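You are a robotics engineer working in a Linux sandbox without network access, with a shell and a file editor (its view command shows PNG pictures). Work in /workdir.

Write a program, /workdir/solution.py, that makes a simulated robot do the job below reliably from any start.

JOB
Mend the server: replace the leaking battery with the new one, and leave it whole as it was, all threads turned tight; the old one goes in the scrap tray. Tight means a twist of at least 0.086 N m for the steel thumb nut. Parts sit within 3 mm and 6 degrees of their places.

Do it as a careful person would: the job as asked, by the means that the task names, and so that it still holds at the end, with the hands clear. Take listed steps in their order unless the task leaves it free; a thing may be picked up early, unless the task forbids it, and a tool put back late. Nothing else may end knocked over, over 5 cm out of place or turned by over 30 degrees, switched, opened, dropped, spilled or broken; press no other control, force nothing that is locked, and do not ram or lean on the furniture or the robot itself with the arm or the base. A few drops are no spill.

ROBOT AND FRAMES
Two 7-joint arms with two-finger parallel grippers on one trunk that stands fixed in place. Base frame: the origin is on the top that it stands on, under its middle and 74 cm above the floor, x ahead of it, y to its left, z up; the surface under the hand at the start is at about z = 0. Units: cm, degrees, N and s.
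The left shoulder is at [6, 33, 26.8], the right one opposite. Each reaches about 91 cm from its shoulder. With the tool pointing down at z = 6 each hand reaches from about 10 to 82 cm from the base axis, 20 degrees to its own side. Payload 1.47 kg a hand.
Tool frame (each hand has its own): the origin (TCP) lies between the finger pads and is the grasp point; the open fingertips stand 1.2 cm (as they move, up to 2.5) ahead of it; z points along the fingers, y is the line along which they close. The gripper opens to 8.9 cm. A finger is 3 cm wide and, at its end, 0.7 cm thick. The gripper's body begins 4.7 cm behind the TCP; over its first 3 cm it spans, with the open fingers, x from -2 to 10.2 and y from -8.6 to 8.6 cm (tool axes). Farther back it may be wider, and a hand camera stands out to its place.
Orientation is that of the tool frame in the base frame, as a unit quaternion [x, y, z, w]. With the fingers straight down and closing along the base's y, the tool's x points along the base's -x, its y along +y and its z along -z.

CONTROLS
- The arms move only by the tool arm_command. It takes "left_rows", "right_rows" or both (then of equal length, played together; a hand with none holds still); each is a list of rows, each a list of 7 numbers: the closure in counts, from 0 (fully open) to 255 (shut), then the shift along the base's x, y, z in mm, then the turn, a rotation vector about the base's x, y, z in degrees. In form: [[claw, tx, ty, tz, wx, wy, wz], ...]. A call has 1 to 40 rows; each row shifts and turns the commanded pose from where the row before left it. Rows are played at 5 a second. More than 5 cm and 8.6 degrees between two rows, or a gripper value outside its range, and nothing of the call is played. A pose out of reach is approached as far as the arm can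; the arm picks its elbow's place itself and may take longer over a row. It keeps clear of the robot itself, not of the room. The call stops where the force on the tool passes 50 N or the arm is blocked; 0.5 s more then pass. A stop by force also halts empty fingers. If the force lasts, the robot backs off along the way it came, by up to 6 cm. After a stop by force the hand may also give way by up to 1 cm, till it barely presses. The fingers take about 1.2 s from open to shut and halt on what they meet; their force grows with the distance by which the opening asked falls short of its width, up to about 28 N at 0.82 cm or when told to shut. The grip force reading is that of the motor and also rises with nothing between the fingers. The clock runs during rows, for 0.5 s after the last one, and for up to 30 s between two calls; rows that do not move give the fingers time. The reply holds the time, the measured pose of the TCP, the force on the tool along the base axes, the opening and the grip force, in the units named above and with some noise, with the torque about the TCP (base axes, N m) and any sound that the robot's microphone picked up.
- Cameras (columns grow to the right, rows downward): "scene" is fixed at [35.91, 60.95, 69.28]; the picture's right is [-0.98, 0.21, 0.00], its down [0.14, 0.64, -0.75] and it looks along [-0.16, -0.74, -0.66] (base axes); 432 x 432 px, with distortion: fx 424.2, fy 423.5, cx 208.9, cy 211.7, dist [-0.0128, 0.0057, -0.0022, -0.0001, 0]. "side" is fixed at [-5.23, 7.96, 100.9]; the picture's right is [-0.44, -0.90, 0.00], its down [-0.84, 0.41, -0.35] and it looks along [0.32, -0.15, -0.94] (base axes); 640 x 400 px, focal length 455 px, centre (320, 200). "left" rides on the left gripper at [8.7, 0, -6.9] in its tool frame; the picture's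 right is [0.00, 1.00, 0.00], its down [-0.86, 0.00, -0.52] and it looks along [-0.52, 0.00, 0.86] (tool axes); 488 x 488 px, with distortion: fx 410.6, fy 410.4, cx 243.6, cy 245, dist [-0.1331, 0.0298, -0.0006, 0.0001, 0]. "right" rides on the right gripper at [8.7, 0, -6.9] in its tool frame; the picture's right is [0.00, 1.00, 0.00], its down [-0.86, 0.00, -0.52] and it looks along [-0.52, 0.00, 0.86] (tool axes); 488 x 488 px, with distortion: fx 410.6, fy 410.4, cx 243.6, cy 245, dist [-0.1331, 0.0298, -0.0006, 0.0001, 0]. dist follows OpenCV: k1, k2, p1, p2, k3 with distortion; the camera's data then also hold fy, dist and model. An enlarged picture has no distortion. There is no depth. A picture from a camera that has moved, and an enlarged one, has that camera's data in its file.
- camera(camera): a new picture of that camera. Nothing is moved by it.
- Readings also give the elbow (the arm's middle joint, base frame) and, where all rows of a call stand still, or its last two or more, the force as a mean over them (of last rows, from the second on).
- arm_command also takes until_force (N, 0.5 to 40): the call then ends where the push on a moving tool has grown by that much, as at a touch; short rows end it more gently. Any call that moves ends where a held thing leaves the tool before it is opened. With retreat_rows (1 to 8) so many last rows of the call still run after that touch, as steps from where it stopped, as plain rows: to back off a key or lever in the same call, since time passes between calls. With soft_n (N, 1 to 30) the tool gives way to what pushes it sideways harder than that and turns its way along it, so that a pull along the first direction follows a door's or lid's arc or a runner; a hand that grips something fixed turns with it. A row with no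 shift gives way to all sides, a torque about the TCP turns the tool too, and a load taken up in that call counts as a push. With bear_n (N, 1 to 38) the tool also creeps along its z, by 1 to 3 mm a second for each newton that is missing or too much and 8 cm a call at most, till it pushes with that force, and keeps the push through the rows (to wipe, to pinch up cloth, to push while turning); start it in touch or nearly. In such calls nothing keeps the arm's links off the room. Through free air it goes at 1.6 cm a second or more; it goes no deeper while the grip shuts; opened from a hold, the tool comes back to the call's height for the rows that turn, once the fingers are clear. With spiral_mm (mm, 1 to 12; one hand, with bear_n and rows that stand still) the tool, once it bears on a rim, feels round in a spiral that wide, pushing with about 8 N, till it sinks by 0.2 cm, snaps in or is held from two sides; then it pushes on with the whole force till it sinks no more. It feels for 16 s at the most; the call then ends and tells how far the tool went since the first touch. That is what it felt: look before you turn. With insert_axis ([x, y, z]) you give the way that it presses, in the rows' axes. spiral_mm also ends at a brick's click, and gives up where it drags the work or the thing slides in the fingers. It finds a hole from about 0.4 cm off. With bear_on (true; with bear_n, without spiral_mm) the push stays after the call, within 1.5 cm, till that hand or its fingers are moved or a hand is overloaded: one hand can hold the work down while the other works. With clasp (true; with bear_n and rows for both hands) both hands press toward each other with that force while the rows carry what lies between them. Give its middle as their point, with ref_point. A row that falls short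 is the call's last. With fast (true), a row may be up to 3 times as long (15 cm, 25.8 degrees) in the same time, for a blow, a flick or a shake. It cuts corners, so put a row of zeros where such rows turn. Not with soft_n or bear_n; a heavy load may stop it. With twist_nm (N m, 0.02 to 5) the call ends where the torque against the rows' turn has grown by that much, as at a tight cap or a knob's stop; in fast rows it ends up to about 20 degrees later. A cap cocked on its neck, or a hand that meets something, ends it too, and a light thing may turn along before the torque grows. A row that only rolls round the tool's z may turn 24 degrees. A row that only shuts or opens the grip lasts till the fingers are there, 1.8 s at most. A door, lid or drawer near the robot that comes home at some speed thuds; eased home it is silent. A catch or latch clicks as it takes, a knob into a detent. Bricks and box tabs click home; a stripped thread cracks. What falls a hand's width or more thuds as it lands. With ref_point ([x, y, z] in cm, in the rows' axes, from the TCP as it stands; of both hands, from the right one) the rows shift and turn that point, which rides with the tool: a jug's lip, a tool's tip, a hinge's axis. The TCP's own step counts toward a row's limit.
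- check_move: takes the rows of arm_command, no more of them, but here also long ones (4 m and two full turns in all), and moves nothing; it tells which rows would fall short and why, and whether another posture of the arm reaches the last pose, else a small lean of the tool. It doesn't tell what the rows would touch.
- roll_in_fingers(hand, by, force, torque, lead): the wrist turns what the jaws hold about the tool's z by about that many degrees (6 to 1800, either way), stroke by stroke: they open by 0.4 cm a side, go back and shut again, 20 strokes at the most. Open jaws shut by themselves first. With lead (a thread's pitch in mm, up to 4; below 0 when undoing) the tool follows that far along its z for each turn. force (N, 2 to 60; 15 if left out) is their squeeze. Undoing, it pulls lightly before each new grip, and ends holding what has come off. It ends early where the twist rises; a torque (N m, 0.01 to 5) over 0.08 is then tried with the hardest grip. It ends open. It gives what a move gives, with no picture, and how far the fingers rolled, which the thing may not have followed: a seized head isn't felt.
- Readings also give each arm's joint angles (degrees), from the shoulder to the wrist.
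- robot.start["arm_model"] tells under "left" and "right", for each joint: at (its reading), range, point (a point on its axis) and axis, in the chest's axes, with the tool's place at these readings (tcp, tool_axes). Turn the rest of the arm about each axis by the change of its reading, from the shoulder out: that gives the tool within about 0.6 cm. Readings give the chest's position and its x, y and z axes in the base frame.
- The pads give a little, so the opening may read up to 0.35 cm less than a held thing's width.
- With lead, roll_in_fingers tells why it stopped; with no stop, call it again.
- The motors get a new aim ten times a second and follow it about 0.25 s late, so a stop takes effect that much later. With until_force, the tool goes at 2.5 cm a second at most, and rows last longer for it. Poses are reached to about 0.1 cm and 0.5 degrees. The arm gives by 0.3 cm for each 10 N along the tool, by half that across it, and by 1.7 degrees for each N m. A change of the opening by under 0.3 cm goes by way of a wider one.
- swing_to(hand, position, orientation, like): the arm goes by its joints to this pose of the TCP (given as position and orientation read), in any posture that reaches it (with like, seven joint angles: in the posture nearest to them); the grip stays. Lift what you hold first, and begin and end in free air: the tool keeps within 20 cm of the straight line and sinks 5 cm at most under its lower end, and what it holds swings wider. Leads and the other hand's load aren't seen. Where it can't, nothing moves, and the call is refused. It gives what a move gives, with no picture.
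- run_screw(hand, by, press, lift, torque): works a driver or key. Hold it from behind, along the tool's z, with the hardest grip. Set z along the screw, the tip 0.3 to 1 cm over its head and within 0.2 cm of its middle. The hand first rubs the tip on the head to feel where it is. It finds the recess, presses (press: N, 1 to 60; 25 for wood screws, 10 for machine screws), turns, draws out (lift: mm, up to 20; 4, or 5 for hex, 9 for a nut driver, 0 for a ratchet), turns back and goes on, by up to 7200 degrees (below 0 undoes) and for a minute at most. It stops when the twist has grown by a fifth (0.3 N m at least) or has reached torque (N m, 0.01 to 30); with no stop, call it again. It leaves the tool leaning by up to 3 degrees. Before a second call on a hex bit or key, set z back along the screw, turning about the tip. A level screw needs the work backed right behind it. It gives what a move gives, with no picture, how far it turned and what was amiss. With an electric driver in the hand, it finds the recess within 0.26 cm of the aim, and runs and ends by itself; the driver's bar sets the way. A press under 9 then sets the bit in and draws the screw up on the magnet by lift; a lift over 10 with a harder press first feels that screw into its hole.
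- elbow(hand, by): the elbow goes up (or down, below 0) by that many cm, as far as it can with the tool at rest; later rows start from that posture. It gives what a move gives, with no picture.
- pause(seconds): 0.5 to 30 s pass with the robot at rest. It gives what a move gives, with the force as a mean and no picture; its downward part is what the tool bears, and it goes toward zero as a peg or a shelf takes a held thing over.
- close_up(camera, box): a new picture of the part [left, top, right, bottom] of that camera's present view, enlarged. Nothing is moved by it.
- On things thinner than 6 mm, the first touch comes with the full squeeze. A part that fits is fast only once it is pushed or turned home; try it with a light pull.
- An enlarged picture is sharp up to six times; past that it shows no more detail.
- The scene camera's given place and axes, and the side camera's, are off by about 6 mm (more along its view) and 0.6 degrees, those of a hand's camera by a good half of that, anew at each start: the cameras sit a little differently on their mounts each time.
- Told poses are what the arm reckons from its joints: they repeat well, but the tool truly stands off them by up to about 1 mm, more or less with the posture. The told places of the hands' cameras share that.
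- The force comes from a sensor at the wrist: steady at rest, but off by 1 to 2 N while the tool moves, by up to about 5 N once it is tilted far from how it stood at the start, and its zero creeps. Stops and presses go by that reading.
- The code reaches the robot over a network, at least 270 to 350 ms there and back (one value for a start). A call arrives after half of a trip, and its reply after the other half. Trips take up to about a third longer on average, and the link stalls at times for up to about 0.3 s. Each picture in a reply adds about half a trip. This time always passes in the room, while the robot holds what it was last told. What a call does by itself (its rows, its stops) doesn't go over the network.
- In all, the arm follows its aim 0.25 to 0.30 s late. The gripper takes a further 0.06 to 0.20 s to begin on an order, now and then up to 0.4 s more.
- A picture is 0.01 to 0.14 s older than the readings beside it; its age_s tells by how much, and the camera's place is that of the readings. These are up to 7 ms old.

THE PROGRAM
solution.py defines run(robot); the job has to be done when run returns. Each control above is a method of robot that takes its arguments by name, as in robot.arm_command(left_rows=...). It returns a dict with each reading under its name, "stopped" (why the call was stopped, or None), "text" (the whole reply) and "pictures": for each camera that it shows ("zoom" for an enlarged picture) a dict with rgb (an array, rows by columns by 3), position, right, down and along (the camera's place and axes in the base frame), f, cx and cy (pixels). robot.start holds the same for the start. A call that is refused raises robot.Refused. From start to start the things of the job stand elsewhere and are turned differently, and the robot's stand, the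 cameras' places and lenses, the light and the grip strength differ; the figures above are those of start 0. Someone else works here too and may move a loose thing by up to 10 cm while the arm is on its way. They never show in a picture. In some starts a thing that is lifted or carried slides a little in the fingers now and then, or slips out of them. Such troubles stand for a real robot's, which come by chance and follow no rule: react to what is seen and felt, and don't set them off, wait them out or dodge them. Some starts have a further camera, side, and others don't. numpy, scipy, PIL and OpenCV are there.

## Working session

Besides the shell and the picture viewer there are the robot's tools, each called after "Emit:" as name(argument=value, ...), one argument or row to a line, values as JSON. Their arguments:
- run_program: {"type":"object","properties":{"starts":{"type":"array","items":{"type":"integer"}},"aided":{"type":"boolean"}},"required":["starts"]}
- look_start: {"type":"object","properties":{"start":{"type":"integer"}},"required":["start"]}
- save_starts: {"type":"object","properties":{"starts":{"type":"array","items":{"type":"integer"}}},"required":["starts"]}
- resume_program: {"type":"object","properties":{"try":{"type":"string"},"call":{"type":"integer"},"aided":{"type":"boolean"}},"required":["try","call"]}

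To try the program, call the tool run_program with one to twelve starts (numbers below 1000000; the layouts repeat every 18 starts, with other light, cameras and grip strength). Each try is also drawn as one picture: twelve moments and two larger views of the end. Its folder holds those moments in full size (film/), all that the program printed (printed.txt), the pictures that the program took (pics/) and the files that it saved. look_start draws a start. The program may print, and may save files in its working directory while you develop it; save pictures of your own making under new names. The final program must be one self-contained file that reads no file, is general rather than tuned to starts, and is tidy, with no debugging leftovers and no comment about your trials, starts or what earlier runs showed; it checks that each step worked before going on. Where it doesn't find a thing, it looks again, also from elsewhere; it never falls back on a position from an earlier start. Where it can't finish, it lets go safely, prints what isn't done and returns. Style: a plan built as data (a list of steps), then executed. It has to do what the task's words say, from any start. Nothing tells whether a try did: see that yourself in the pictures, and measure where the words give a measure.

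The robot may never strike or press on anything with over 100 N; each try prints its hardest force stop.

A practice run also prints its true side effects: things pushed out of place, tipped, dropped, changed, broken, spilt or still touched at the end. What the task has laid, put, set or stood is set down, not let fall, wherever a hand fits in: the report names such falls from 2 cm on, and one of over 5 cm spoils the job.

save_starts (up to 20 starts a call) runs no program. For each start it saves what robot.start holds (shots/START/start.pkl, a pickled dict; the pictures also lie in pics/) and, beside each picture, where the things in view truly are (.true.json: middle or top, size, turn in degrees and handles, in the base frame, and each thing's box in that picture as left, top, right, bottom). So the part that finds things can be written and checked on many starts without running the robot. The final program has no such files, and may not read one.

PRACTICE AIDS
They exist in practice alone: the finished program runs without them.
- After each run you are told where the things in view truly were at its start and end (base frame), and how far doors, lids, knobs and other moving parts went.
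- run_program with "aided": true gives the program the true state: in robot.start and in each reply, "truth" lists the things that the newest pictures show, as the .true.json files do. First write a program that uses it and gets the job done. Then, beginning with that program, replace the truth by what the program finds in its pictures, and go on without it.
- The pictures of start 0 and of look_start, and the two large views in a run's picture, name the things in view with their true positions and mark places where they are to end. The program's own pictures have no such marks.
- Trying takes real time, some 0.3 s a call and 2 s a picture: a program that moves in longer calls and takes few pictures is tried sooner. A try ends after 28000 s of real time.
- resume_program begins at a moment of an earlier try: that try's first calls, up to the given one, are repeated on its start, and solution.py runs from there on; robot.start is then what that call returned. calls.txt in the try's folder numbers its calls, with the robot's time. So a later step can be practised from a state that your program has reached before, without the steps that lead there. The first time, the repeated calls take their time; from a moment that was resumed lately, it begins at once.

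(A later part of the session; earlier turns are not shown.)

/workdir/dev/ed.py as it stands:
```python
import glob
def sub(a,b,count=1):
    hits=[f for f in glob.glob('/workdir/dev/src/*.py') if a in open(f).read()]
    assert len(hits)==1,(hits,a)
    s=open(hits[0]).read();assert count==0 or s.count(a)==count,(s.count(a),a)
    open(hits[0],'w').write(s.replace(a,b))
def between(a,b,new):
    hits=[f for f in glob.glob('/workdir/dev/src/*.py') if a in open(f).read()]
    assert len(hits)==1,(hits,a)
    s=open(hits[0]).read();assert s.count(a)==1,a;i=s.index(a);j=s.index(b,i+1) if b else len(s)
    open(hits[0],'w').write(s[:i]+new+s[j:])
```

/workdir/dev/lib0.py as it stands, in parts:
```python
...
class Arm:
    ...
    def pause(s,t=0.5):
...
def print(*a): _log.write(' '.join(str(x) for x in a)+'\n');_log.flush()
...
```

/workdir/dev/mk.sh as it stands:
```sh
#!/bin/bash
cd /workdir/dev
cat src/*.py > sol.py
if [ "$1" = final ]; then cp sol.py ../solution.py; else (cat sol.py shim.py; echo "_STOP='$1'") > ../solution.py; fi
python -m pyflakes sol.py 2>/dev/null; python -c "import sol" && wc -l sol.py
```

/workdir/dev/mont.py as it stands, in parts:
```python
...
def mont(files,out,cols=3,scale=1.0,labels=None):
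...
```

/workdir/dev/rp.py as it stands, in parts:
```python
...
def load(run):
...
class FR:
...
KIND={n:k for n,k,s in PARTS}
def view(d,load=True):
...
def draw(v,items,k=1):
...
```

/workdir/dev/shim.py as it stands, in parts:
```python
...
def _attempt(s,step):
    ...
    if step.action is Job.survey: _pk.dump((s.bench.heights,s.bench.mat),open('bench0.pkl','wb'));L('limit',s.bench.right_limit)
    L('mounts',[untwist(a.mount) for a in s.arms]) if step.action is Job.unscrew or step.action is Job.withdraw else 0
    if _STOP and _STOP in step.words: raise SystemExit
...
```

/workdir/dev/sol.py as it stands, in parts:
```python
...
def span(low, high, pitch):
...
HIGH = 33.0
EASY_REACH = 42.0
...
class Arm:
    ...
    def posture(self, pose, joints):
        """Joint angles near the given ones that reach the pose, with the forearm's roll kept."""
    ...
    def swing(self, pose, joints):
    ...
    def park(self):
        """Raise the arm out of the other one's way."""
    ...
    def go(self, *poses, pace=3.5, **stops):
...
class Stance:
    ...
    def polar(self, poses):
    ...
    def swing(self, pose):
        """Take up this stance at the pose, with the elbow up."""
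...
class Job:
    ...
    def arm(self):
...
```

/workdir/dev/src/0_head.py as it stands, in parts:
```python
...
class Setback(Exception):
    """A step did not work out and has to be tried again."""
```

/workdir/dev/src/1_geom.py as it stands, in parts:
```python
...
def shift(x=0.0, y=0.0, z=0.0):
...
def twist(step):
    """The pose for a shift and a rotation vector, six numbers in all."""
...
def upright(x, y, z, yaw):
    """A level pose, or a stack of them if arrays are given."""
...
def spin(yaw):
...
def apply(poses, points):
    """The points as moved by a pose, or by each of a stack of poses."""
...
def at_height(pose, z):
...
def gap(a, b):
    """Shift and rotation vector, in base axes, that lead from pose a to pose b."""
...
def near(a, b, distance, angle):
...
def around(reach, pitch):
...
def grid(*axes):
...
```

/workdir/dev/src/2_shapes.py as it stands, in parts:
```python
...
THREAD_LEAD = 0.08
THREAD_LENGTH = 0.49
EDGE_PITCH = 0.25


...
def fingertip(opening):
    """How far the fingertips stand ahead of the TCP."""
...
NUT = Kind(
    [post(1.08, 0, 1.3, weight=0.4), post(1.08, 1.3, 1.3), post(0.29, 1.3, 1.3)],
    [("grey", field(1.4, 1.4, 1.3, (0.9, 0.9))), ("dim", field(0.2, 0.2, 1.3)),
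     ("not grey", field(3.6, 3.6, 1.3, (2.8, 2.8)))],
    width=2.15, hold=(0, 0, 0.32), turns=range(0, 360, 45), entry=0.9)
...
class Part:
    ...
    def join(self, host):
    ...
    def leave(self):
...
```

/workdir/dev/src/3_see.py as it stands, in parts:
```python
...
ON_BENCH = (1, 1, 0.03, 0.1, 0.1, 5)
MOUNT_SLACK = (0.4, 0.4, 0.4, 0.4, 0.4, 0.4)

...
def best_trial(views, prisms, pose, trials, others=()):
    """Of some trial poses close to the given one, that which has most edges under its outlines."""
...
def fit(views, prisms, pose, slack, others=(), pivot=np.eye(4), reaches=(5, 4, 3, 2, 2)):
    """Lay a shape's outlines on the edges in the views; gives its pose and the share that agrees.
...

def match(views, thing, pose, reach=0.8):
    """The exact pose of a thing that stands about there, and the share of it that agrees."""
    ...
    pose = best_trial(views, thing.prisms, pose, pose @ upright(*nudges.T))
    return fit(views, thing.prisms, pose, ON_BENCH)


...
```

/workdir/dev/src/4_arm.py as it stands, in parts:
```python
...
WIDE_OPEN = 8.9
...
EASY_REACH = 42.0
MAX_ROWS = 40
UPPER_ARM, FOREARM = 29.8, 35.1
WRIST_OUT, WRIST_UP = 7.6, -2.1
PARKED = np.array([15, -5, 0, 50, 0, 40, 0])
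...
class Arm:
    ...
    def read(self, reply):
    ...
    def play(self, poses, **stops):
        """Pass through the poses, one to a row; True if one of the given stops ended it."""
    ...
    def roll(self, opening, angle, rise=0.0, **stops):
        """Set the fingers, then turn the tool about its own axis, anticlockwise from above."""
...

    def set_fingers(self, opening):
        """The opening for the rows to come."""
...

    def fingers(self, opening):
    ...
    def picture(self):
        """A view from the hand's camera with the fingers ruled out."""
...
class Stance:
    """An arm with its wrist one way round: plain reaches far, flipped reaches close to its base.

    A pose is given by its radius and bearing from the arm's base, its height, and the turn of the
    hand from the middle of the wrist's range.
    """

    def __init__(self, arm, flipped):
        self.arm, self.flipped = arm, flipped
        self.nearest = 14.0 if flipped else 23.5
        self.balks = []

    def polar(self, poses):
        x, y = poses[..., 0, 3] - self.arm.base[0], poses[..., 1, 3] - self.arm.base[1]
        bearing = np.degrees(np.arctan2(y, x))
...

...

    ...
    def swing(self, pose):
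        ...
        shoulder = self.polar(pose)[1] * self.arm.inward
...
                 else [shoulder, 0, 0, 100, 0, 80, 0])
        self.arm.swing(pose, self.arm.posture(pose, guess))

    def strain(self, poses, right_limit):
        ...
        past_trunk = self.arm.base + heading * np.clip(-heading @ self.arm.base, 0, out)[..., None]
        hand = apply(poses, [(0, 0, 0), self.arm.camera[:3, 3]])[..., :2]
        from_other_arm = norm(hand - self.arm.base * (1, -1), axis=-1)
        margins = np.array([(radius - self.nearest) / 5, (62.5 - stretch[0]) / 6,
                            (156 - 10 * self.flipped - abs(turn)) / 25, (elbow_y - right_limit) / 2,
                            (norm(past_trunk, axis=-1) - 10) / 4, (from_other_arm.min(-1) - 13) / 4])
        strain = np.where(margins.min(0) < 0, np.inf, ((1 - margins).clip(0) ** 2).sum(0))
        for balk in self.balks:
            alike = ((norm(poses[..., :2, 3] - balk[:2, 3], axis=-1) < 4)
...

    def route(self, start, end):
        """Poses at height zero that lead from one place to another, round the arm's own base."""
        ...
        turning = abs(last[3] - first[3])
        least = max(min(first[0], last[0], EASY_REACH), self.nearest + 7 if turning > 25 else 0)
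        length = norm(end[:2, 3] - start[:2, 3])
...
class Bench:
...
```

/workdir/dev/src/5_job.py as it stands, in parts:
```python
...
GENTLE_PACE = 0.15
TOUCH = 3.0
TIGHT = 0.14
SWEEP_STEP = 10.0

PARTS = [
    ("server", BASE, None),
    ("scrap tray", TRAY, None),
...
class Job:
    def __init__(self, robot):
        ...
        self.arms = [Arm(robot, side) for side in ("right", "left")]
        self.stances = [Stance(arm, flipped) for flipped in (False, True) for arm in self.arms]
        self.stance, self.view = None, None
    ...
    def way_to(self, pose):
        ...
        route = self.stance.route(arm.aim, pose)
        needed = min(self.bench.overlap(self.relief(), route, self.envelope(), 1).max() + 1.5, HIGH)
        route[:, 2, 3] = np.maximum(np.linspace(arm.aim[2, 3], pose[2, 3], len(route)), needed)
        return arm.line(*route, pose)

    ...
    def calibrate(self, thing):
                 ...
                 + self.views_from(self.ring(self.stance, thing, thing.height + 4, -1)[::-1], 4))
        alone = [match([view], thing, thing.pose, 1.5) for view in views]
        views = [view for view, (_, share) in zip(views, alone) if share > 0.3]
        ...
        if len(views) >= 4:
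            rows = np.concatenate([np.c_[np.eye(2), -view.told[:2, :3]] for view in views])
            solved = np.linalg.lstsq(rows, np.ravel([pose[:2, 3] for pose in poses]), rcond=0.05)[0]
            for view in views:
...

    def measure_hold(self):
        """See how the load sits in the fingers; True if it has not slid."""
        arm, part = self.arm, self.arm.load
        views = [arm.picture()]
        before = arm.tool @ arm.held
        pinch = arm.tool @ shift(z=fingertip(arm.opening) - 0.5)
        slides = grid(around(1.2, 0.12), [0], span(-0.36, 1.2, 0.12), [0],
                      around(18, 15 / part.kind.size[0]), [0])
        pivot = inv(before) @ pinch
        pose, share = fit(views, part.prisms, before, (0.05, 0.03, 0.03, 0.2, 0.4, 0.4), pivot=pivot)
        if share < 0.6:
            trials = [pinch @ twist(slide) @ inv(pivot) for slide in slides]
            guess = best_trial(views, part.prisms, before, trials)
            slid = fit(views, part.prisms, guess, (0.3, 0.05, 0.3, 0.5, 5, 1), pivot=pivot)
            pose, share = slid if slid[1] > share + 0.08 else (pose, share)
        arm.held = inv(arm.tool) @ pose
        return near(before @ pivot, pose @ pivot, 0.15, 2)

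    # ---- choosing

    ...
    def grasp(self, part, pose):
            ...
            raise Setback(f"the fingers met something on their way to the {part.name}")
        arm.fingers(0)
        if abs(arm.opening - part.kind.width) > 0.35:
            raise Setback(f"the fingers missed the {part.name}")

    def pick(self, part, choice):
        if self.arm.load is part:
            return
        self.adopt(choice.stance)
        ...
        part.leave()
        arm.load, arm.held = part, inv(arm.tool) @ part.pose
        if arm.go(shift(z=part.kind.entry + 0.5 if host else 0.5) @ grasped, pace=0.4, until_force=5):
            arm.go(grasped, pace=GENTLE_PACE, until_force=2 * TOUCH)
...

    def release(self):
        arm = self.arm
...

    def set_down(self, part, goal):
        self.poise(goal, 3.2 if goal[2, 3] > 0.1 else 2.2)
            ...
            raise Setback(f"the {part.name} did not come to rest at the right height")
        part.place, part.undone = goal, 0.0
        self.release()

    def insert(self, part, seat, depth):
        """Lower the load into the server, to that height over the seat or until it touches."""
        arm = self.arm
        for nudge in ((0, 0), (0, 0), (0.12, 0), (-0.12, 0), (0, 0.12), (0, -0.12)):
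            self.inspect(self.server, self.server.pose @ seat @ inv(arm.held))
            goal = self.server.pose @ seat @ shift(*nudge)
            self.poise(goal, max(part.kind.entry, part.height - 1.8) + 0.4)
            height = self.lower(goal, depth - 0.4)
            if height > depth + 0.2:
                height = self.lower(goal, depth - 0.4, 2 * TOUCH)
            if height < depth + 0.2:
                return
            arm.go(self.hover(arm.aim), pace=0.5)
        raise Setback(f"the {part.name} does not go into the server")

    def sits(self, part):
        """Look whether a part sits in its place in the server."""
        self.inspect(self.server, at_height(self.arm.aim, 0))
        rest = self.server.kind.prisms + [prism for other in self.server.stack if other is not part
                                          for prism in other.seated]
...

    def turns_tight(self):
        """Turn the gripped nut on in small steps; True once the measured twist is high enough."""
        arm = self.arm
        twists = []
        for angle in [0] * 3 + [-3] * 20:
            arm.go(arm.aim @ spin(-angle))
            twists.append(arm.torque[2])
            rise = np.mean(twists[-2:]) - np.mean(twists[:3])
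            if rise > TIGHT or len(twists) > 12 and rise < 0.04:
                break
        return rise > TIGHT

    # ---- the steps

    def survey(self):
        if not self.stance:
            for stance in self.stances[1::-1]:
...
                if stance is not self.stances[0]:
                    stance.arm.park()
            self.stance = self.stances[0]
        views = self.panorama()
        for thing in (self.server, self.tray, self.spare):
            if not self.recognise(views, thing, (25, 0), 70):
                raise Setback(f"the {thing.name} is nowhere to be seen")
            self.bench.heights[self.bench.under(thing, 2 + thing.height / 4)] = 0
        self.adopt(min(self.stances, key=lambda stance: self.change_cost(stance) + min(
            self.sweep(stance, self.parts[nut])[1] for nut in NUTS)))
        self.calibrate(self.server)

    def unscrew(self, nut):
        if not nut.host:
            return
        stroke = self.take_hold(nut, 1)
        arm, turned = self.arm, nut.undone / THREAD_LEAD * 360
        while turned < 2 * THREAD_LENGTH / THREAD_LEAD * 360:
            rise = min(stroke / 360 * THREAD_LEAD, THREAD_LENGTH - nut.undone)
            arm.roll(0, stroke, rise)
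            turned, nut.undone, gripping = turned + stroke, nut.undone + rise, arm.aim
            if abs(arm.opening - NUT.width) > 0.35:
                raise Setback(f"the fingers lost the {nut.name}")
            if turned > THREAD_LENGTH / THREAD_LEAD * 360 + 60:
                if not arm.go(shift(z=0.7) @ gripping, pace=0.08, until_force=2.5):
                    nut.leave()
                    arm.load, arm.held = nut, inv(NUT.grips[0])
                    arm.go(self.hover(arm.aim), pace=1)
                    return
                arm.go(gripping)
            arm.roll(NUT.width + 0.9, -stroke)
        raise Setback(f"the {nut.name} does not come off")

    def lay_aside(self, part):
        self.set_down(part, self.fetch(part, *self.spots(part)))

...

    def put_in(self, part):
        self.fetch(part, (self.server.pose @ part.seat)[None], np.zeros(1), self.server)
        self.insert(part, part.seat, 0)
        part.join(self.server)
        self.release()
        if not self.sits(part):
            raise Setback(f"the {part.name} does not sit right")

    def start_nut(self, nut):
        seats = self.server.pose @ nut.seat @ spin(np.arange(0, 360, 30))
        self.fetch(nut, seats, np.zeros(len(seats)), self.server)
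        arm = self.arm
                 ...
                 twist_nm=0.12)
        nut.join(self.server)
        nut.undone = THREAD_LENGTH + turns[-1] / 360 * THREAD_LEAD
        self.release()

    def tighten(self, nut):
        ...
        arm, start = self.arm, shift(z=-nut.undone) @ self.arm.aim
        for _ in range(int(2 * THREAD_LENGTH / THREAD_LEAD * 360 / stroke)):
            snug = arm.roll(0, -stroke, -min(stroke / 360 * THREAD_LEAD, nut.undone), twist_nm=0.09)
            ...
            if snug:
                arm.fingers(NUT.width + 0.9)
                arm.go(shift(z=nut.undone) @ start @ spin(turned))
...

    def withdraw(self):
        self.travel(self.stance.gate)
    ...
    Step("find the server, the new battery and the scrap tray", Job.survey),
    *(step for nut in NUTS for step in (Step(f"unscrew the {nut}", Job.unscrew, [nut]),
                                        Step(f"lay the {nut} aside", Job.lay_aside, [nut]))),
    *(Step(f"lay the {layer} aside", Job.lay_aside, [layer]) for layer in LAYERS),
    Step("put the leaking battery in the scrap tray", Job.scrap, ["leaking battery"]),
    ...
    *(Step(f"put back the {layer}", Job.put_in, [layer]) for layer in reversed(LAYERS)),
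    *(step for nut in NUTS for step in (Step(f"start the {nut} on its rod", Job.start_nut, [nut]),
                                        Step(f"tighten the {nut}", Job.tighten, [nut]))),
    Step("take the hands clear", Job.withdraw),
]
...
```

View /workdir/view/a.png

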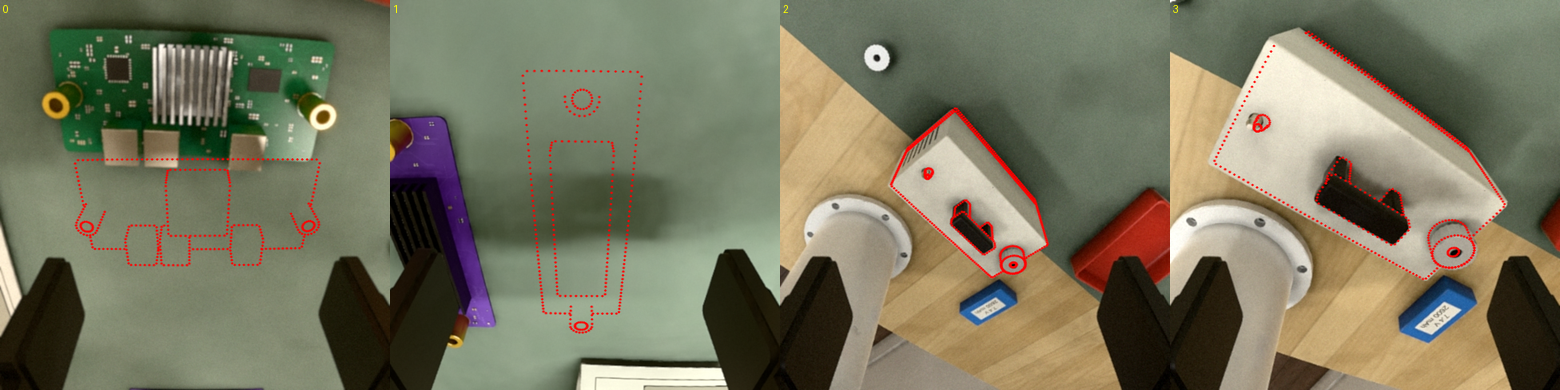

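```bash
cd /workdir/dev; grep -E '#1(6|7)[0-9] (CHECK|t)' ../runs/018_start11/log.txt | cut -c1-210 | head -14; cat sol.py > ../solution.py; cat >> ../solution.py <<'E'

import re
def run(robot):
    job=Job(robot);out=open('log.txt','w')
    for stance in job.stances[1::-1]:
        stance.swing(stance.pose(EASY_REACH, stance.polar(stance.arm.tool)[1], HIGH, 0))
    job.arms[1].park()
    st=job.stances[2];arm=st.arm
    for s in (1,-1):
      for j5 in (165,):
        job.stances[0].swing(job.stances[0].gate)
        pose=st.pose(30,0,30,0)
        arm.swing(pose,arm.posture(pose,[-15*s,15,25*s,80,j5*s,-85,0]))
        print('J5',j5*s,arm.joints,file=out)
        for r in (14,17,21,26):
            for z in (3,11,17,25):
                line=f'r{r} z{z}: '
                for way in (1,-1):
                    pre=arm.line(st.pose(r,0,z,0));turns=way*span(10,170,10)
                    t=robot.check_move(**arm.rows(pre+list(st.pose(r,0,z,turns))))['text']
                    m=re.search(r'row ([\d, ]+)\(row \d+: ([^;]*);',t)
                    if m:
                        rows=[int(x)-len(pre) for x in m[1].split(',')];line+=f"{[way*10*x if x>0 else 'p' for x in rows]} {m[2][-22:]} | ".replace("'",'').replace(', ',',')
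                    else: line+='ok | ' if 'short' not in t else t[:150]
                print(line,file=out)
        arm.go(st.pose(21,0,22,0))
        for t in (0,70,140,0,-70,-140,0):
            try: arm.go(*st.pose(21,0,22,span(st.polar(arm.aim)[3],t,10)))
            except Setback: pass
            print(t,arm.joints.round(),robot.pause(seconds=.5)['right_elbow'],file=out)
        arm.go(st.pose(37,0,33,0))
E
```

```text
  #160 t294 swing l 0  <49.81 21.25 95.86 y164.3 t55.2,-14.7> w 3.52 F [0.2, 0.4, -1.8] Tz -0.06 q [16, -5, -1, 50, 0, 40, 0] el [8, 32, 56]  
  #161 t298 swing r 0  <32.07 -6.86 33.03 y-134.8 t-0.2,-0.1> w 8.88 F [0.2, -0.1, 0.1] Tz 0.0 q [-7, 16, 65, 90, 166, -83, 14] el [17, -29, 54]  
  #164 t305 arm_c r 27  <26.50 -31.38 23.53 y45.2 t-0.2,-0.2> w 8.88 F [-0.2, 0.1, 0.1] Tz 0.0 q [-127, 29, 147, 138, 164, -67, 164] el [2, -43, 55]  
  #165 truth [('servbase', [21.5, -36.3, 4.4], -95.0, 0), ('newbatt', [9.9, -50.8, 1.0], 177.0, 0), ('mainboar', [21.5, -36.3, 4.9], -95.0, 0), ('servcove', [21.5, -36.3, 5.7], -95.0, 0), ('thumnut', [24.0, -22
  #166 CHECK right hand would fall short: row 15 (row 15: the arm would meet the robot's body; short by 0.2 cm and 3.0 degrees; another posture of the arm reaches the last pose)
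  #167 CHECK right hand would fall short: row 17 (row 17: the arm would meet the robot's body; short by 0.2 cm and 4.0 degrees; another posture of the arm reaches the last pose)
  #168 CHECK right hand would fall short: row 17, 38 (row 17: the arm would meet the robot's body; short by 0.3 cm and 7.0 degrees; another posture of the arm reaches the last pose)
  #169 CHECK right hand would fall short: row 17, 27 (row 17: the arm would meet the robot's body; short by 0.4 cm and 8.0 degrees; another posture of the arm reaches the last pose)
  #170 CHECK right hand would fall short: row 14 (row 14: the arm would meet the robot's body; short by 1.2 cm and 0.0 degrees; another posture of the arm reaches the last pose)
  #173 t311 arm_c r 7  <20.63 -36.85 14.53 y29.9 t-0.1,-0.3> w 8.88 F [0.1, -0.2, -0.1] Tz 0.01 q [-154, 32, 153, 158, 162, -53, 163] el [-4, -40, 54]  
  #174 truth [('servbase', [21.5, -36.3, 4.4], -95.0, 0), ('newbatt', [9.9, -50.8, 1.0], 177.0, 0), ('mainboar', [21.5, -36.3, 4.9], -95.0, 0), ('servcove', [21.5, -36.3, 5.7], -95.0, 0), ('thumnut', [24.0, -22
  #175 t314 arm_c r 1  <20.65 -36.85 14.55 y29.9 t-0.2,-0.3> w 8.88 F [0.0, 0.1, -0.1] Tz -0.01 q [-154, 32, 153, 158, 162, -53, 163] el [-4, -40, 54]  
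  #176 t315 arm_c r 1  <20.62 -36.86 16.49 y29.9 t-0.2,-0.3> w 8.88 F [-0.2, 0.1, 0.0] Tz 0.0 q [-153, 35, 153, 156, 162, -57, 165] el [-4, -41, 54]  
  #178 t322 arm_c r 30  <32.27 -6.80 32.95 y-135.1 t0.3,0.1> w 8.88 F [0.1, 0.0, 0.0] Tz 0.0 q [-14, 28, 86, 91, 152, -88, 28] el [21, -31, 52]  
```

Emit:
run_program(
  starts=[11],
  aided=true,
)

```text
start 11: the program ran to its end; ended at 142 s after 103 calls; force stops 0; side effects: none; picture: runs/019_start11/film.png
truly, at the start (base frame, cm): server base middle [21.6, -36.3, 4.4], turned -95.0 degrees; new battery middle [9.9, -50.8, 1.0], turned 177.0 degrees; main board middle [21.6, -36.3, 4.9], turned -95.0 degrees; server cover middle [21.6, -36.3, 5.7], turned -95.0 degrees; steel thumb nut middle [22.1, -30.8, 8.5], turned -95.0 degrees; steel thumb nut middle [21.0, -41.8, 8.5], turned -95.0 degrees; leaking battery middle [21.6, -36.3, 2.0], turned -95.0 degrees; scrap tray top [28.7, -56.6, 0.3], turned 9.0 degrees; coffee mug middle [47.0, 7.0, 4.8], turned 168.0 degrees; scrap tray middle [28.7, -56.6, 1.5], turned 9.0 degrees
truly, at the end (base frame, cm): server base middle [21.6, -36.3, 4.4], turned -95.0 degrees; new battery middle [9.9, -50.8, 1.0], turned 177.0 degrees; main board middle [21.6, -36.3, 4.9], turned -95.0 degrees; server cover middle [21.6, -36.3, 5.7], turned -95.0 degrees; steel thumb nut middle [22.1, -30.8, 8.5], turned -95.0 degrees; steel thumb nut middle [21.0, -41.8, 8.5], turned -95.0 degrees; leaking battery middle [21.6, -36.3, 2.0], turned -95.0 degrees; scrap tray top [28.7, -56.6, 0.3], turned 9.0 degrees; server leaflet middle [53.2, -44.9, 13.3], turned -107.0 degrees; scrap tray middle [28.7, -56.6, 1.5], turned 9.0 degrees
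```

```bash
cat /workdir/runs/019_start11/log.txt
```

```text
J5 165 [-97.7  19.5 114.9 112.  161.7 -76.9  22.6]
r14 z3: [p,p,10,20,30,40,50,60,70,80,90,100,110,120,130,140,150,160,170]  meet the robots body | [p,p,-10,-20,-30,-40,-50,-60,-70,-80,-90,-100,-110,-120,-130,-140,-150,-160,-170]  meet the robots body | 
r14 z11: [p,p,p,10,20,30,40,50,60,70,80,90,100,110,120,130,140,150,160,170]  meet the robots body | [p,p,p,-10,-20,-30,-40,-50,-60,-70,-80,-90,-100,-110,-120,-130,-140,-150,-160,-170]  meet the robots body | 
r14 z17: [p,p,10,20,30,40,50,60,70,80,90,100,110,120,130,140,150,160,170]  meet the robots body | [p,p,-10,-20,-30,-40,-50,-60,-70,-80,-90,-100,-110,-120,-130,-140,-150,-160,-170]  meet the robots body | 
r14 z25: [p,10,20,30,40,50,60,70,80,90,100,110,120,130,140,150,160,170]  meet the robots body | [p,-170]  meet the robots body | 
r17 z3: [p,10,20,30,40,50,60,70,80,90,100,110,120,130,140,150,160,170]  meet the robots body | [p,-10,-20,-30,-40,-50,-60,-70,-80,-90,-100,-110,-120,-130,-140,-150,-160,-170]  meet the robots body | 
r17 z11: [p,10,20,30,40,50,60,70,80,90,100,110,120,130,140,150,160,170]  meet the robots body | [p,-10,-20,-30,-40,-50,-60,-70,-80,-90,-100,-110,-120,-130,-140,-150,-160,-170]  meet the robots body | 
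r17 z17: [p,p,10,20,30,40,50,60,70,80,90,100,110,120,130,140,150,160,170]  meet the robots body | [p,p,-10,-20,-30,-40,-50,-60,-70,-80,-90,-100,-110,-120,-130,-140,-150,-160,-170]  meet the robots body | 
r17 z25: ok | ok | 
r21 z3: ok | ok | 
r21 z11: ok | ok | 
r21 z17: ok | ok | 
r21 z25: ok | ok | 
r26 z3: ok | ok | 
r26 z11: ok | ok | 
r26 z17: ok | ok | 
r26 z25: ok | ok | 
0 [-122.   30.  140.  140.  160.  -66.   31.] [2.8, -44.42, 54.1]
70 [-113.   35.  136.  141.  155.  -68.  -32.] [4.1, -46.9, 52.99]
140 [-106.   40.  133.  142.  150.  -71.  -94.] [5.21, -49.3, 51.73]
0 [-127.   28.  143.  140.  162.  -65.   27.] [2.38, -42.91, 54.62]
-70 [-127.   29.  143.  140.  162.  -65.   98.] [2.29, -43.23, 54.52]
-140 [-138.   26.  150.  139.  166.  -63.  161.] [1.5, -40.71, 55.2]
0 [-109.   38.  134.  141.  152.  -70.   57.] [4.69, -48.49, 52.2]
J5 -165 [  98.    19.4 -115.   111.9 -161.9  -77.   -22.4]
r14 z3: [p,p,10,20,30,40,50,60,70,80,90,100,110,120,130,140,150,160,170]  meet the robots body | [p,p,-10,-20,-30,-40,-50,-60,-70,-80,-90,-100,-110,-120,-130,-140,-150,-160,-170]  meet the robots body | 
r14 z11: [p,p,10,20,30,40,50,60,70,80,90,100,110,120,130,140,150,160,170]  meet the robots body | [p,p,-10,-20,-30,-40,-50,-60,-70,-80,-90,-100,-110,-120,-130,-140,-150,-160,-170]  meet the robots body | 
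r14 z17: [p,p,10,20,30,40,50,60,70,80,90,100,110,120,130,140,150,160,170]  meet the robots body | [p,p,-10,-20,-30,-40,-50,-60,-70,-80,-90,-100,-110,-120,-130,-140,-150,-160,-170]  meet the robots body | 
r14 z25: [p,10,20,30,40,50,60,70,80,90,100,110,120,130,140,150,160,170]  meet the robots body | [p,-10,-20,-30,-40,-50,-60,-70,-80,-90,-100,-110,-120,-130,-140,-150,-160,-170]  meet the robots body | 
r17 z3: [p,10,20,30,40,50,60,70,80,90,100,110,120,130,140,150,160,170]  meet the robots body | [p,-10,-20,-30,-40,-50,-60,-70,-80,-90,-100,-110,-120,-130,-140,-150,-160,-170]  meet the robots body | 
r17 z11: ok | ok | 
r17 z17: [p,10,20,30,40,50,60,70,80,90,100,110,120,130,140,150,160,170]  meet the robots body | [p,-10,-20,-30,-40,-50,-60,-70,-80,-90,-100,-110,-120,-130,-140,-150,-160,-170]  meet the robots body | 
r17 z25: ok | ok | 
r21 z3: ok | ok | 
r21 z11: ok | ok | 
r21 z17: ok | ok | 
r21 z25: ok | ok | 
r26 z3: ok | ok | 
r26 z11: ok | ok | 
r26 z17: ok | ok | 
r26 z25: ok | ok | 
0 [ 115.   34. -136.  140. -156.  -68.  -36.] [3.69, -19.4, 53.21]
70 [ 128.   28. -143.  140. -162.  -64.  -97.] [2.21, -23.1, 54.6]
140 [ 139.   25. -150.  140. -166.  -63. -160.] [1.49, -25.61, 55.29]
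0 [  95.   50. -130.  143. -143.  -77.  -57.] [8.4, -12.6, 48.32]
-70 [  88.   57. -129.  144. -139.  -82.    5.] [11.1, -10.5, 45.71]
-140 [  86.   58. -129.  145. -138.  -83.   73.] [11.59, -10.11, 44.99]
0 [ 127.   28. -142.  140. -162.  -65.  -27.] [2.39, -22.92, 54.63]
```

```bash
cd /workdir/dev; python - <<'E'
from rp import *
m=FR.start['arm_model']['right']
for k in ('range','point','axis','at'): print(k,np.array(m[k]).round(1).tolist())
J=Job(FR);st=J.stances[2];arm=st.arm
for r in (14,17,21,26,32):
  for z in (3,11,22):
    print(r,z,[arm.posture(st.pose(r,0,z,0),[-100,25,120,130,j5,-65,0]).round().astype(int).tolist() for j5 in (165,140)])
E
```

```text
range [[-175.0, 175.0], [-116.0, 118.0], [-175.0, 175.0], [-3.0, 181.0], [-175.0, 175.0], [-95.0, 178.0], [-175.0, 175.0]]
point [[6.0, -33.0, 0.0], [6.0, -33.0, 0.0], [-2.6, -55.0, 17.4], [1.1, -53.7, 20.8], [27.8, -36.6, 36.0], [27.8, -36.6, 36.0], [33.7, -31.7, 26.3]]
axis [[0.0, 0.0, 1.0], [-0.9, 0.4, 0.0], [-0.3, -0.8, 0.6], [-0.6, 0.6, 0.5], [0.7, 0.6, 0.2], [-0.6, 0.8, -0.0], [0.0, 0.0, -1.0]]
at [68.8, -53.7, -34.2, 122.2, -27.9, 104.3, -140.7]
14 3 [[-136, 10, 143, 166, 165, -23, 22], [-104, 21, 123, 170, 140, -28, 57]]
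14 11 [[-147, 28, 157, 162, 165, -44, 24], [-105, 48, 133, 167, 140, -58, 64]]
14 22 [[-139, 41, 158, 151, 165, -69, 30], [-63, 89, 142, 160, 140, -105, 105]]
17 3 [[-107, 6, 114, 160, 165, -23, 20], [-92, 19, 108, 164, 140, -28, 53]]
17 11 [[-142, 21, 151, 157, 165, -43, 22], [-104, 41, 127, 161, 140, -54, 58]]
17 22 [[-139, 34, 155, 146, 165, -66, 26], [-82, 69, 137, 152, 140, -90, 80]]
21 3 [[-54, 7, 60, 152, 165, -25, 19], [-74, 19, 87, 155, 140, -30, 49]]
21 11 [[-128, 14, 136, 149, 165, -42, 20], [-97, 34, 117, 153, 140, -52, 52]]
21 22 [[-135, 26, 148, 139, 165, -64, 22], [-89, 55, 129, 144, 140, -81, 63]]
26 3 [[-28, 13, 33, 142, 165, -28, 17], [-56, 22, 68, 145, 140, -33, 46]]
26 11 [[-90, 10, 96, 139, 165, -43, 18], [-83, 31, 101, 143, 140, -51, 47]]
26 22 [[-120, 18, 131, 130, 165, -63, 20], [-86, 45, 119, 134, 140, -76, 53]]
32 3 [[-18, 21, 23, 129, 165, -33, 16], [-43, 29, 55, 132, 140, -38, 42]]
32 11 [[-43, 14, 50, 127, 165, -45, 16], [-65, 31, 82, 130, 140, -53, 43]]
32 22 [[-81, 13, 91, 118, 165, -63, 17], [-75, 40, 104, 121, 140, -74, 46]]
```

```bash
cd /workdir/dev; python - <<'E'
from ed import *
# --- stances
between('    """An arm with its wrist one way round','    def polar','''    """An arm with its wrist one way round: plain reaches far, flipped reaches close to its base.

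    flip is 0 for the plain wrist, and 1 or -1 for the way the forearm is rolled to flip it. A pose
    is given by its radius and bearing from the arm's base, its height, and the turn of the hand
    from the middle of the wrist's range.
    """

    def __init__(self, arm, flip):
        self.arm, self.flip, self.flipped = arm, flip, flip != 0
        self.nearest, self.turning_radius = (14.0, 24.0) if flip else (23.5, 30.5)
        self.balks = []

''')
sub("""        guess = ([shoulder - 15, 15, 25, 80, 165, -85, 0] if self.flipped
                 else [shoulder, 0, 0, 100, 0, 80, 0])
""","""        flip = self.flip
        guess = ([shoulder - 15 * flip, 15, 25 * flip, 80, 165 * flip, -85, 0] if flip
                 else [shoulder, 0, 0, 100, 0, 80, 0])
""")
between("        hand = apply(poses, [(0, 0, 0), self.arm.camera","        strain = np.where(margins",'''        hand = apply(poses, [(0, 0, 0), self.arm.camera[:3, 3]])[..., :2]
        from_own, from_other = (norm(hand - self.arm.base * (1, side), axis=-1).min(-1) for side in (1, -1))
        shoulder_left = 3 * radius - 15 + self.flip * self.arm.inward * np.degrees(bearing)
        margins = np.array([(radius - self.nearest) / 5, (62.5 - stretch[0]) / 6, (156 - abs(turn)) / 25,
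                            (elbow_y - right_limit) / 2, (norm(past_trunk, axis=-1) - 10) / 4,
                            (from_own - 12) / 3, (from_other - 13) / 4, shoulder_left / 25])
''')
sub("self.nearest + 7 if turning > 25 else 0","self.turning_radius if turning > 25 else 0")
sub("[Stance(arm, flipped) for flipped in (False, True) for arm in self.arms]","[Stance(arm, flip) for flip in (0, 1, -1) for arm in self.arms]")
# --- low carry
between("        needed = min(self.bench.overlap(self.relief(), route","        return arm.line(*route, pose)",'''        needed = np.minimum(self.bench.overlap(self.relief(), route, self.envelope(), 1) + 1.5, HIGH)
        if arm.load:
            needed = ndimage.maximum_filter1d(needed, 3)
            needed[[0, -1]] = np.maximum(needed[[0, -1]], (arm.aim[2, 3], pose[2, 3]))
            steps = np.arange(len(route))
            route[:, 2, 3] = (needed - 2.5 * abs(steps - steps[:, None])).max(1)
        else:
            route[:, 2, 3] = np.maximum(np.linspace(arm.aim[2, 3], pose[2, 3], len(route)), needed.max())
''')
# --- calibrate in 3D
sub("def match(views, thing, pose, reach=0.8):","def match(views, thing, pose, reach, slack=ON_BENCH):")
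sub("return fit(views, thing.prisms, pose, ON_BENCH)","return fit(views, thing.prisms, pose, slack)")
sub("match([view], thing, thing.pose, 1.5) for view","match([view], thing, thing.pose, 1.5, LEVEL) for view")
sub("MOUNT_SLACK =","LEVEL = (1, 1, 1, 0.1, 0.1, 5)\nMOUNT_SLACK =")
sub("np.c_[np.eye(2), -view.told[:2, :3]]","np.c_[np.eye(3, 2), -view.told[:3, :3]]")
sub("[pose[:2, 3] for pose in poses]), rcond","[pose[:3, 3] for pose in poses]), rcond")
# --- hold
between("    def measure_hold(self):","    # ---- choosing",'''    def measure_hold(self):
        """See how the load sits in the fingers: it may have sunk or tipped between them."""
        arm, part = self.arm, self.arm.load
        views = [arm.picture()]
        before = arm.tool @ arm.held
        pinch = arm.tool @ shift(z=fingertip(arm.opening) - 0.5)
        pivot = inv(before) @ pinch
        found = [fit(views, part.prisms, before, IN_FINGERS, pivot=pivot)]
        for tips in [[0]] if part.kind.round else [[0], around(20, 15 / part.kind.size[0])]:
            slides = grid([0], [0], span(-0.3, 1.2, 0.06), [0], tips, [0])
            guess = best_trial(views, part.prisms, before,
                               [pinch @ twist(slide) @ inv(pivot) for slide in slides])
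            if not any(near(guess @ pivot, pose @ pivot, 0.14, 2.5) for pose, _ in [(before, 0), *found]):
                pose, share = fit(views, part.prisms, guess, IN_FINGERS, pivot=pivot)
                found.append((pose, share - 0.08 * (len(tips) > 1)))
        pose, _ = max(found, key=lambda fitted: fitted[1] - abs((inv(pinch) @ fitted[0] @ pivot)[0, 3]))
        arm.held = inv(arm.tool) @ pose

''')
sub("LEVEL = (","IN_FINGERS = (0.03, 0.03, 0.003, 0.1, 0.03, 0.4)\nLEVEL = (")
sub("""        arm.load, arm.held = part, inv(arm.tool) @ part.pose
""","""        along, _, depth = (inv(arm.tool) @ part.pose @ choice.grip)[:3, 3]
        arm.load, arm.held = part, shift(along, 0, depth) @ inv(choice.grip)
""")
# --- insertion
between("    def insert(self, part, seat, depth):","    def sits",'''    def insert(self, part, seat, depth):
        """Lower the load into the server until it rests at that height over the seat."""
        arm = self.arm
        for _ in range(2):
            self.inspect(self.server, self.server.pose @ seat @ inv(arm.held))
            goal = self.server.pose @ seat
            self.poise(goal, max(part.kind.entry, part.height - 1.8) + 0.4)
            height = self.lower(goal, depth - 0.45)
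            for radius in (0.15, 0.3):
                if height > depth + SEATED:
                    arm.feel_round(radius)
                    height = self.lower(at_height(part.pose, goal[2, 3]), depth - 0.45, 2 * TOUCH)
            if abs(height - depth) <= SEATED:
                return
            arm.go(self.hover(arm.aim), pace=0.5)
        self.lay_aside(part)
        raise Setback(f"the {part.name} does not go into the server")

''')
sub("TOUCH = 3.0\n","SEATED = 0.25\n")
sub("MAX_ROWS = 40\n","MAX_ROWS = 40\nTOUCH = 3.0\n")
sub('''    def set_fingers(self''','''    def feel_round(self, radius):
        """Spiral out and in again with a light push, so that the load slips into its guides."""
        angles = np.radians(span(0, 1440, 45))
        radii = np.interp(angles, angles[[0, -6, -1]], (0, radius, 0))
        poses = upright(radii * np.cos(angles), radii * np.sin(angles), 0, 0) @ self.aim
        self.read(self.robot.arm_command(**self.rows(list(poses)), bear_n=TOUCH + 1))
        self.aim, self.sightings = self.tool, 1
        self.play([self.aim])

    def set_fingers(self''')
# --- nuts
between("    def turns_tight(self):","    # ---- the steps",'''    def turns_tight(self):
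        """Grip the nut and turn it on in small steps; True once the measured twist is high enough.

        The hand bears down a little meanwhile, so that the server does not turn along.
        """
        arm = self.arm

        def twist_after(angle):
            arm.go(arm.aim @ spin(angle))
            return arm.torque[2]

        zero = np.mean([twist_after(0) for _ in range(3)])
        arm.fingers(0)
        arm.go(shift(z=-BEARING_DOWN) @ arm.aim)
        twists, tight = [], False
        while not tight and len(twists) < 20 and (len(twists) < 10 or np.mean(twists[-4:]) > 0.04):
            twists.append(twist_after(3) - zero)
            tight = sum(twists[-2:]) / 2 > TIGHT or sum(twists[-5:]) / 5 > 0.8 * TIGHT
        arm.go(shift(z=BEARING_DOWN) @ arm.aim)
        arm.fingers(NUT_OPENING)
        return tight

    def comes_off(self):
        """Pull lightly at the gripped nut; if its thread holds it, go back."""
        gripping = self.arm.aim
        held = self.arm.go(shift(z=0.7) @ gripping, pace=0.08, until_force=2.5)
        if held:
            self.arm.go(gripping)
        return not held

''')
sub("SWEEP_STEP = 10.0\n","SWEEP_STEP = 10.0\nBEARING_DOWN = 0.18\nNUT_OPENING = NUT.width + 0.9\n")
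sub("NUT.width + 0.9,","NUT_OPENING,",0)
sub("(NUT.width + 0.9)","(NUT_OPENING)",0)
between("    def unscrew(self, nut):","    def lay_aside",'''    def unscrew(self, nut):
        stroke = self.take_hold(nut, 1)
        arm, turned = self.arm, nut.undone / THREAD_LEAD * 360
        while turned < 2 * THREAD_ANGLE:
            rise = min(stroke / 360 * THREAD_LEAD, THREAD_LENGTH - nut.undone)
            arm.roll(0, stroke, rise)
            turned, nut.undone = turned + stroke, nut.undone + rise
            if abs(arm.opening - NUT.width) > 0.35:
                raise Setback(f"the fingers lost the {nut.name}")
            if turned > THREAD_ANGLE + 60 and self.comes_off():
                nut.leave()
                arm.load, arm.held = nut, inv(NUT.grips[0])
                arm.go(self.hover(shift(z=-2) @ arm.aim), pace=1)
                return
            arm.roll(NUT_OPENING, -stroke)
        raise Setback(f"the {nut.name} does not come off")

    def take_off(self, nut):
        if nut.host:
            self.unscrew(nut)
        self.lay_aside(nut)

''')
sub("EDGE_PITCH = 0.25\n","THREAD_ANGLE = THREAD_LENGTH / THREAD_LEAD * 360\nEDGE_PITCH = 0.25\n")
sub("int(2 * THREAD_LENGTH / THREAD_LEAD * 360 / stroke)","int(2 * THREAD_ANGLE / stroke)")
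sub('''        nut.join(self.server)
        nut.undone = THREAD_LENGTH + turns[-1] / 360 * THREAD_LEAD
        self.release()
''','''        if self.comes_off():
            self.lay_aside(nut)
            raise Setback(f"the thread has not taken the {nut.name}")
        nut.join(self.server)
        nut.undone = THREAD_LENGTH - angle / 360 * THREAD_LEAD
        self.release(NUT_OPENING)
''')
sub('''                arm.fingers(0)
                tight = self.turns_tight()
                arm.fingers(NUT_OPENING)
                if tight:
                    nut.undone = 0.0
                    self.release()
''','''                if self.turns_tight():
                    nut.undone = 0.0
                    self.release(NUT_OPENING)
''')
sub('''    def withdraw(self):''','''    def put_on(self, nut):
        if not nut.host:
            self.start_nut(nut)
        self.tighten(nut)

    def withdraw(self):''')
between("    def release(self):","    def set_down",'''    def release(self, opening):
        arm = self.arm
        arm.load = None
        arm.fingers(min(opening, WIDE_OPEN))
        arm.go(at_height(arm.aim, min(self.hover(arm.aim)[2, 3], HIGH)))

''')
sub('''        part.place, part.undone = goal, 0.0
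        self.release()''','''        part.place, part.undone = goal, 0.0
        self.release(part.kind.width + FINGER_ROOM)''')
between("    def put_in(self, part):","    def start_nut",'''    def put_in(self, part):
        if part.host and self.sits(part):
            return
        self.fetch(part, (self.server.pose @ part.seat)[None], np.zeros(1), self.server)
        self.insert(part, part.seat, 0)
        part.join(self.server)
        self.release(part.kind.width + FINGER_ROOM)
        if not self.sits(part):
            raise Setback(f"the {part.name} does not sit right")

''')
sub("self.release()","self.release(self.arm.opening + 0.9)",0)
between('    *(step for nut in NUTS for step in (Step(f"unscrew','    *(Step(f"lay the {layer}','''    *(Step(f"unscrew the {nut} and lay it aside", Job.take_off, [nut]) for nut in NUTS),
''')
between('    *(step for nut in NUTS for step in (Step(f"start','    Step("take the hands','''    *(Step(f"screw the {nut} on tight", Job.put_on, [nut]) for nut in NUTS),
''')
E
sed -i 's/step.action is Job.unscrew or //' shim.py; ./mk.sh ""; cat > t10.py <<'E'
from t9 import *
for r in sys.argv[1:]:
    for d in holds(r):
        J=job(d);a=J.arm;h=a.held.copy();g=min(a.load.kind.grips,key=lambda g:norm(gap(inv(g),h)[3:]));o=(h@g)[:3,3];a.held=h=shift(o[0],0,o[2])@inv(g)
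        a.picture=lambda:view(d,False);sh=[];ff=sol.fit
        def f2(*a,**k): r=ff(*a,**k);sh.append(round(r[1],2));return r
        sol.fit=f2;J.measure_hold();sol.fit=ff
        print(r[4:],d['n'],d['load'][-8:],gap(h,a.held),*sh)
E
python t10.py 018_start{0,9,14}
```

```text
1487 sol.py
start0 129 left nut [-0.03  0.   -0.    0.    0.    0.  ] 0.24
start0 169 ight nut [ 0.01 -0.04  0.   -0.   -0.    0.01] 0.6
start0 191 cover [-0.05 -0.06 -0.    0.03  0.   -0.01] 0.73
start0 212 ve board [-0.02 -0.04  0.    0.   -0.   -0.21] 0.54
start0 234 in board [-0.02 -0.04  0.    0.01  0.    0.41] 0.59
start0 254 ry clamp [-0.03 -0.06 -0.    0.   -0.    0.16] 0.45
start0 278  battery [ 0.04  0.   -0.18  0.01  2.14  0.04] 0.16 0.5
start0 302  battery [-0.01 -0.05 -0.   -0.   -0.    0.02] 0.46
start0 357 ry clamp [-0.01 -0.03 -0.   -0.    0.    0.23] 0.36
start0 446 in board [-0.05 -0.04 -0.    0.03  0.   -0.03] 0.43
start0 517 ve board [ 0.03 -0.03  0.   -0.01 -0.   -0.07] 0.44
start0 545 cover [-0.02 -0.08 -0.    0.03  0.   -0.07] 0.67
start0 618 left nut [-0.02 -0.03 -0.   -0.   -0.    0.  ] 0.45
start0 688 ight nut [ 0.02 -0.01  0.   -0.    0.   -0.  ] 0.42
start9 114 left nut [ 0.06 -0.01  0.    0.    0.   -0.  ] 0.62
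start9 152 ight nut [ 0.03 -0.01  0.   -0.    0.    0.  ] 0.54
start9 174 cover [ 0.01 -0.03  0.    0.01 -0.   -0.26] 0.76
start9 249 ve board [ 0.01 -0.03  0.   -0.01 -0.   -0.1 ] 0.58
start9 271 in board [ 0.1  -0.04  0.    0.02 -0.   -0.03] 0.53 0.37
start9 293 ry clamp [ 0.02 -0.03  0.    0.    0.   -0.16] 0.28
start9 319  battery [ 0.02  0.02  0.    0.   -0.   -0.08] 0.52 0.54
start9 343  battery [ 0.   -0.04  0.   -0.    0.   -0.11] 0.58
start9 372 ry clamp [-0.11 -0.03  0.36  0.   -2.5  -0.06] 0.14 0.27 0.48
start9 400 in board [ 0.06 -0.01  0.    0.02 -0.   -0.26] 0.49
start9 429 ve board [ 0.02 -0.04  0.48 -0.   -0.   -0.09] 0.29 0.5
start9 472 cover [ 0.15  0.    0.18 -0.01  1.13 -0.36] 0.4 0.49
start9 507 left nut [ 0. -0.  0.  0.  0. -0.] 0.59
start9 581 ight nut [ 0.02  0.01  0.    0.   -0.    0.  ] 0.2
start14 161 left nut [-0.03 -0.03 -0.   -0.   -0.    0.  ] 0.58
start14 200 ight nut [-0.01 -0.03 -0.    0.    0.    0.  ] 0.6
start14 221 cover [ 0.   -0.07 -0.    0.03  0.   -0.1 ] 0.64
start14 241 ve board [ 0.02 -0.04  0.   -0.   -0.   -0.2 ] 0.59
start14 268 in board [ 0.   -0.02  0.    0.03 -0.   -0.13] 0.58 0.6
start14 289 ry clamp [ 0.01 -0.03 -0.    0.01 -0.   -0.01] 0.37
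start14 313  battery [ 0.03 -0.01 -0.18  0.01  2.14  0.19] 0.21 0.5
start14 340  battery [-0.06 -0.03 -0.    0.   -0.   -0.03] 0.74
start14 369 ry clamp [ 0.02 -0.03  0.    0.   -0.    0.18] 0.29
start14 400 in board [ 0.11 -0.03  0.    0.03 -0.    0.01] 0.71 0.49
start14 429 ve board [ 0.03 -0.04  0.    0.02  0.    0.03] 0.58
start14 497 cover [-0.03 -0.05 -0.    0.02 -0.   -0.08] 0.77
start14 532 left nut [-0.03  0.   -0.    0.    0.    0.  ] 0.28
start14 613 ight nut [-0.03 -0.02 -0.   -0.    0.    0.  ] 0.57
```

```bash
cd /workdir/dev; cat > t11.py <<'E'
from t9 import *
ims=[]
for r,n,box in (('018_start14',369,(190,90,320,220)),('018_start14',369,(190,358,320,488)),('018_start9',372,(190,90,320,220)),('018_start14',532,(190,270,320,400)),('018_start14',313,(124,190,384,450)),('018_start9',472,(100,40,360,300)),('018_start9',581,(190,270,320,400)),('018_start14',340,(124,190,384,450))):
    d=[d for d in holds(r) if d['n']==n][0];v=view(d,False);k=488/(box[2]-box[0]);K=KIND[d['load']]
    o=draw(v,[(shift(z=999),NUT.prisms),(d['tool']@shift(y=-d['held'][1,3]-.03)@d['held'],K.prisms)],k);b=(np.array(box)*k).astype(int);ims.append(o[b[1]:b[3],b[0]:b[2]])
mont(ims,'../view/a.png',4,.85)
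E
python t11.py
```

```text
(no output)
```

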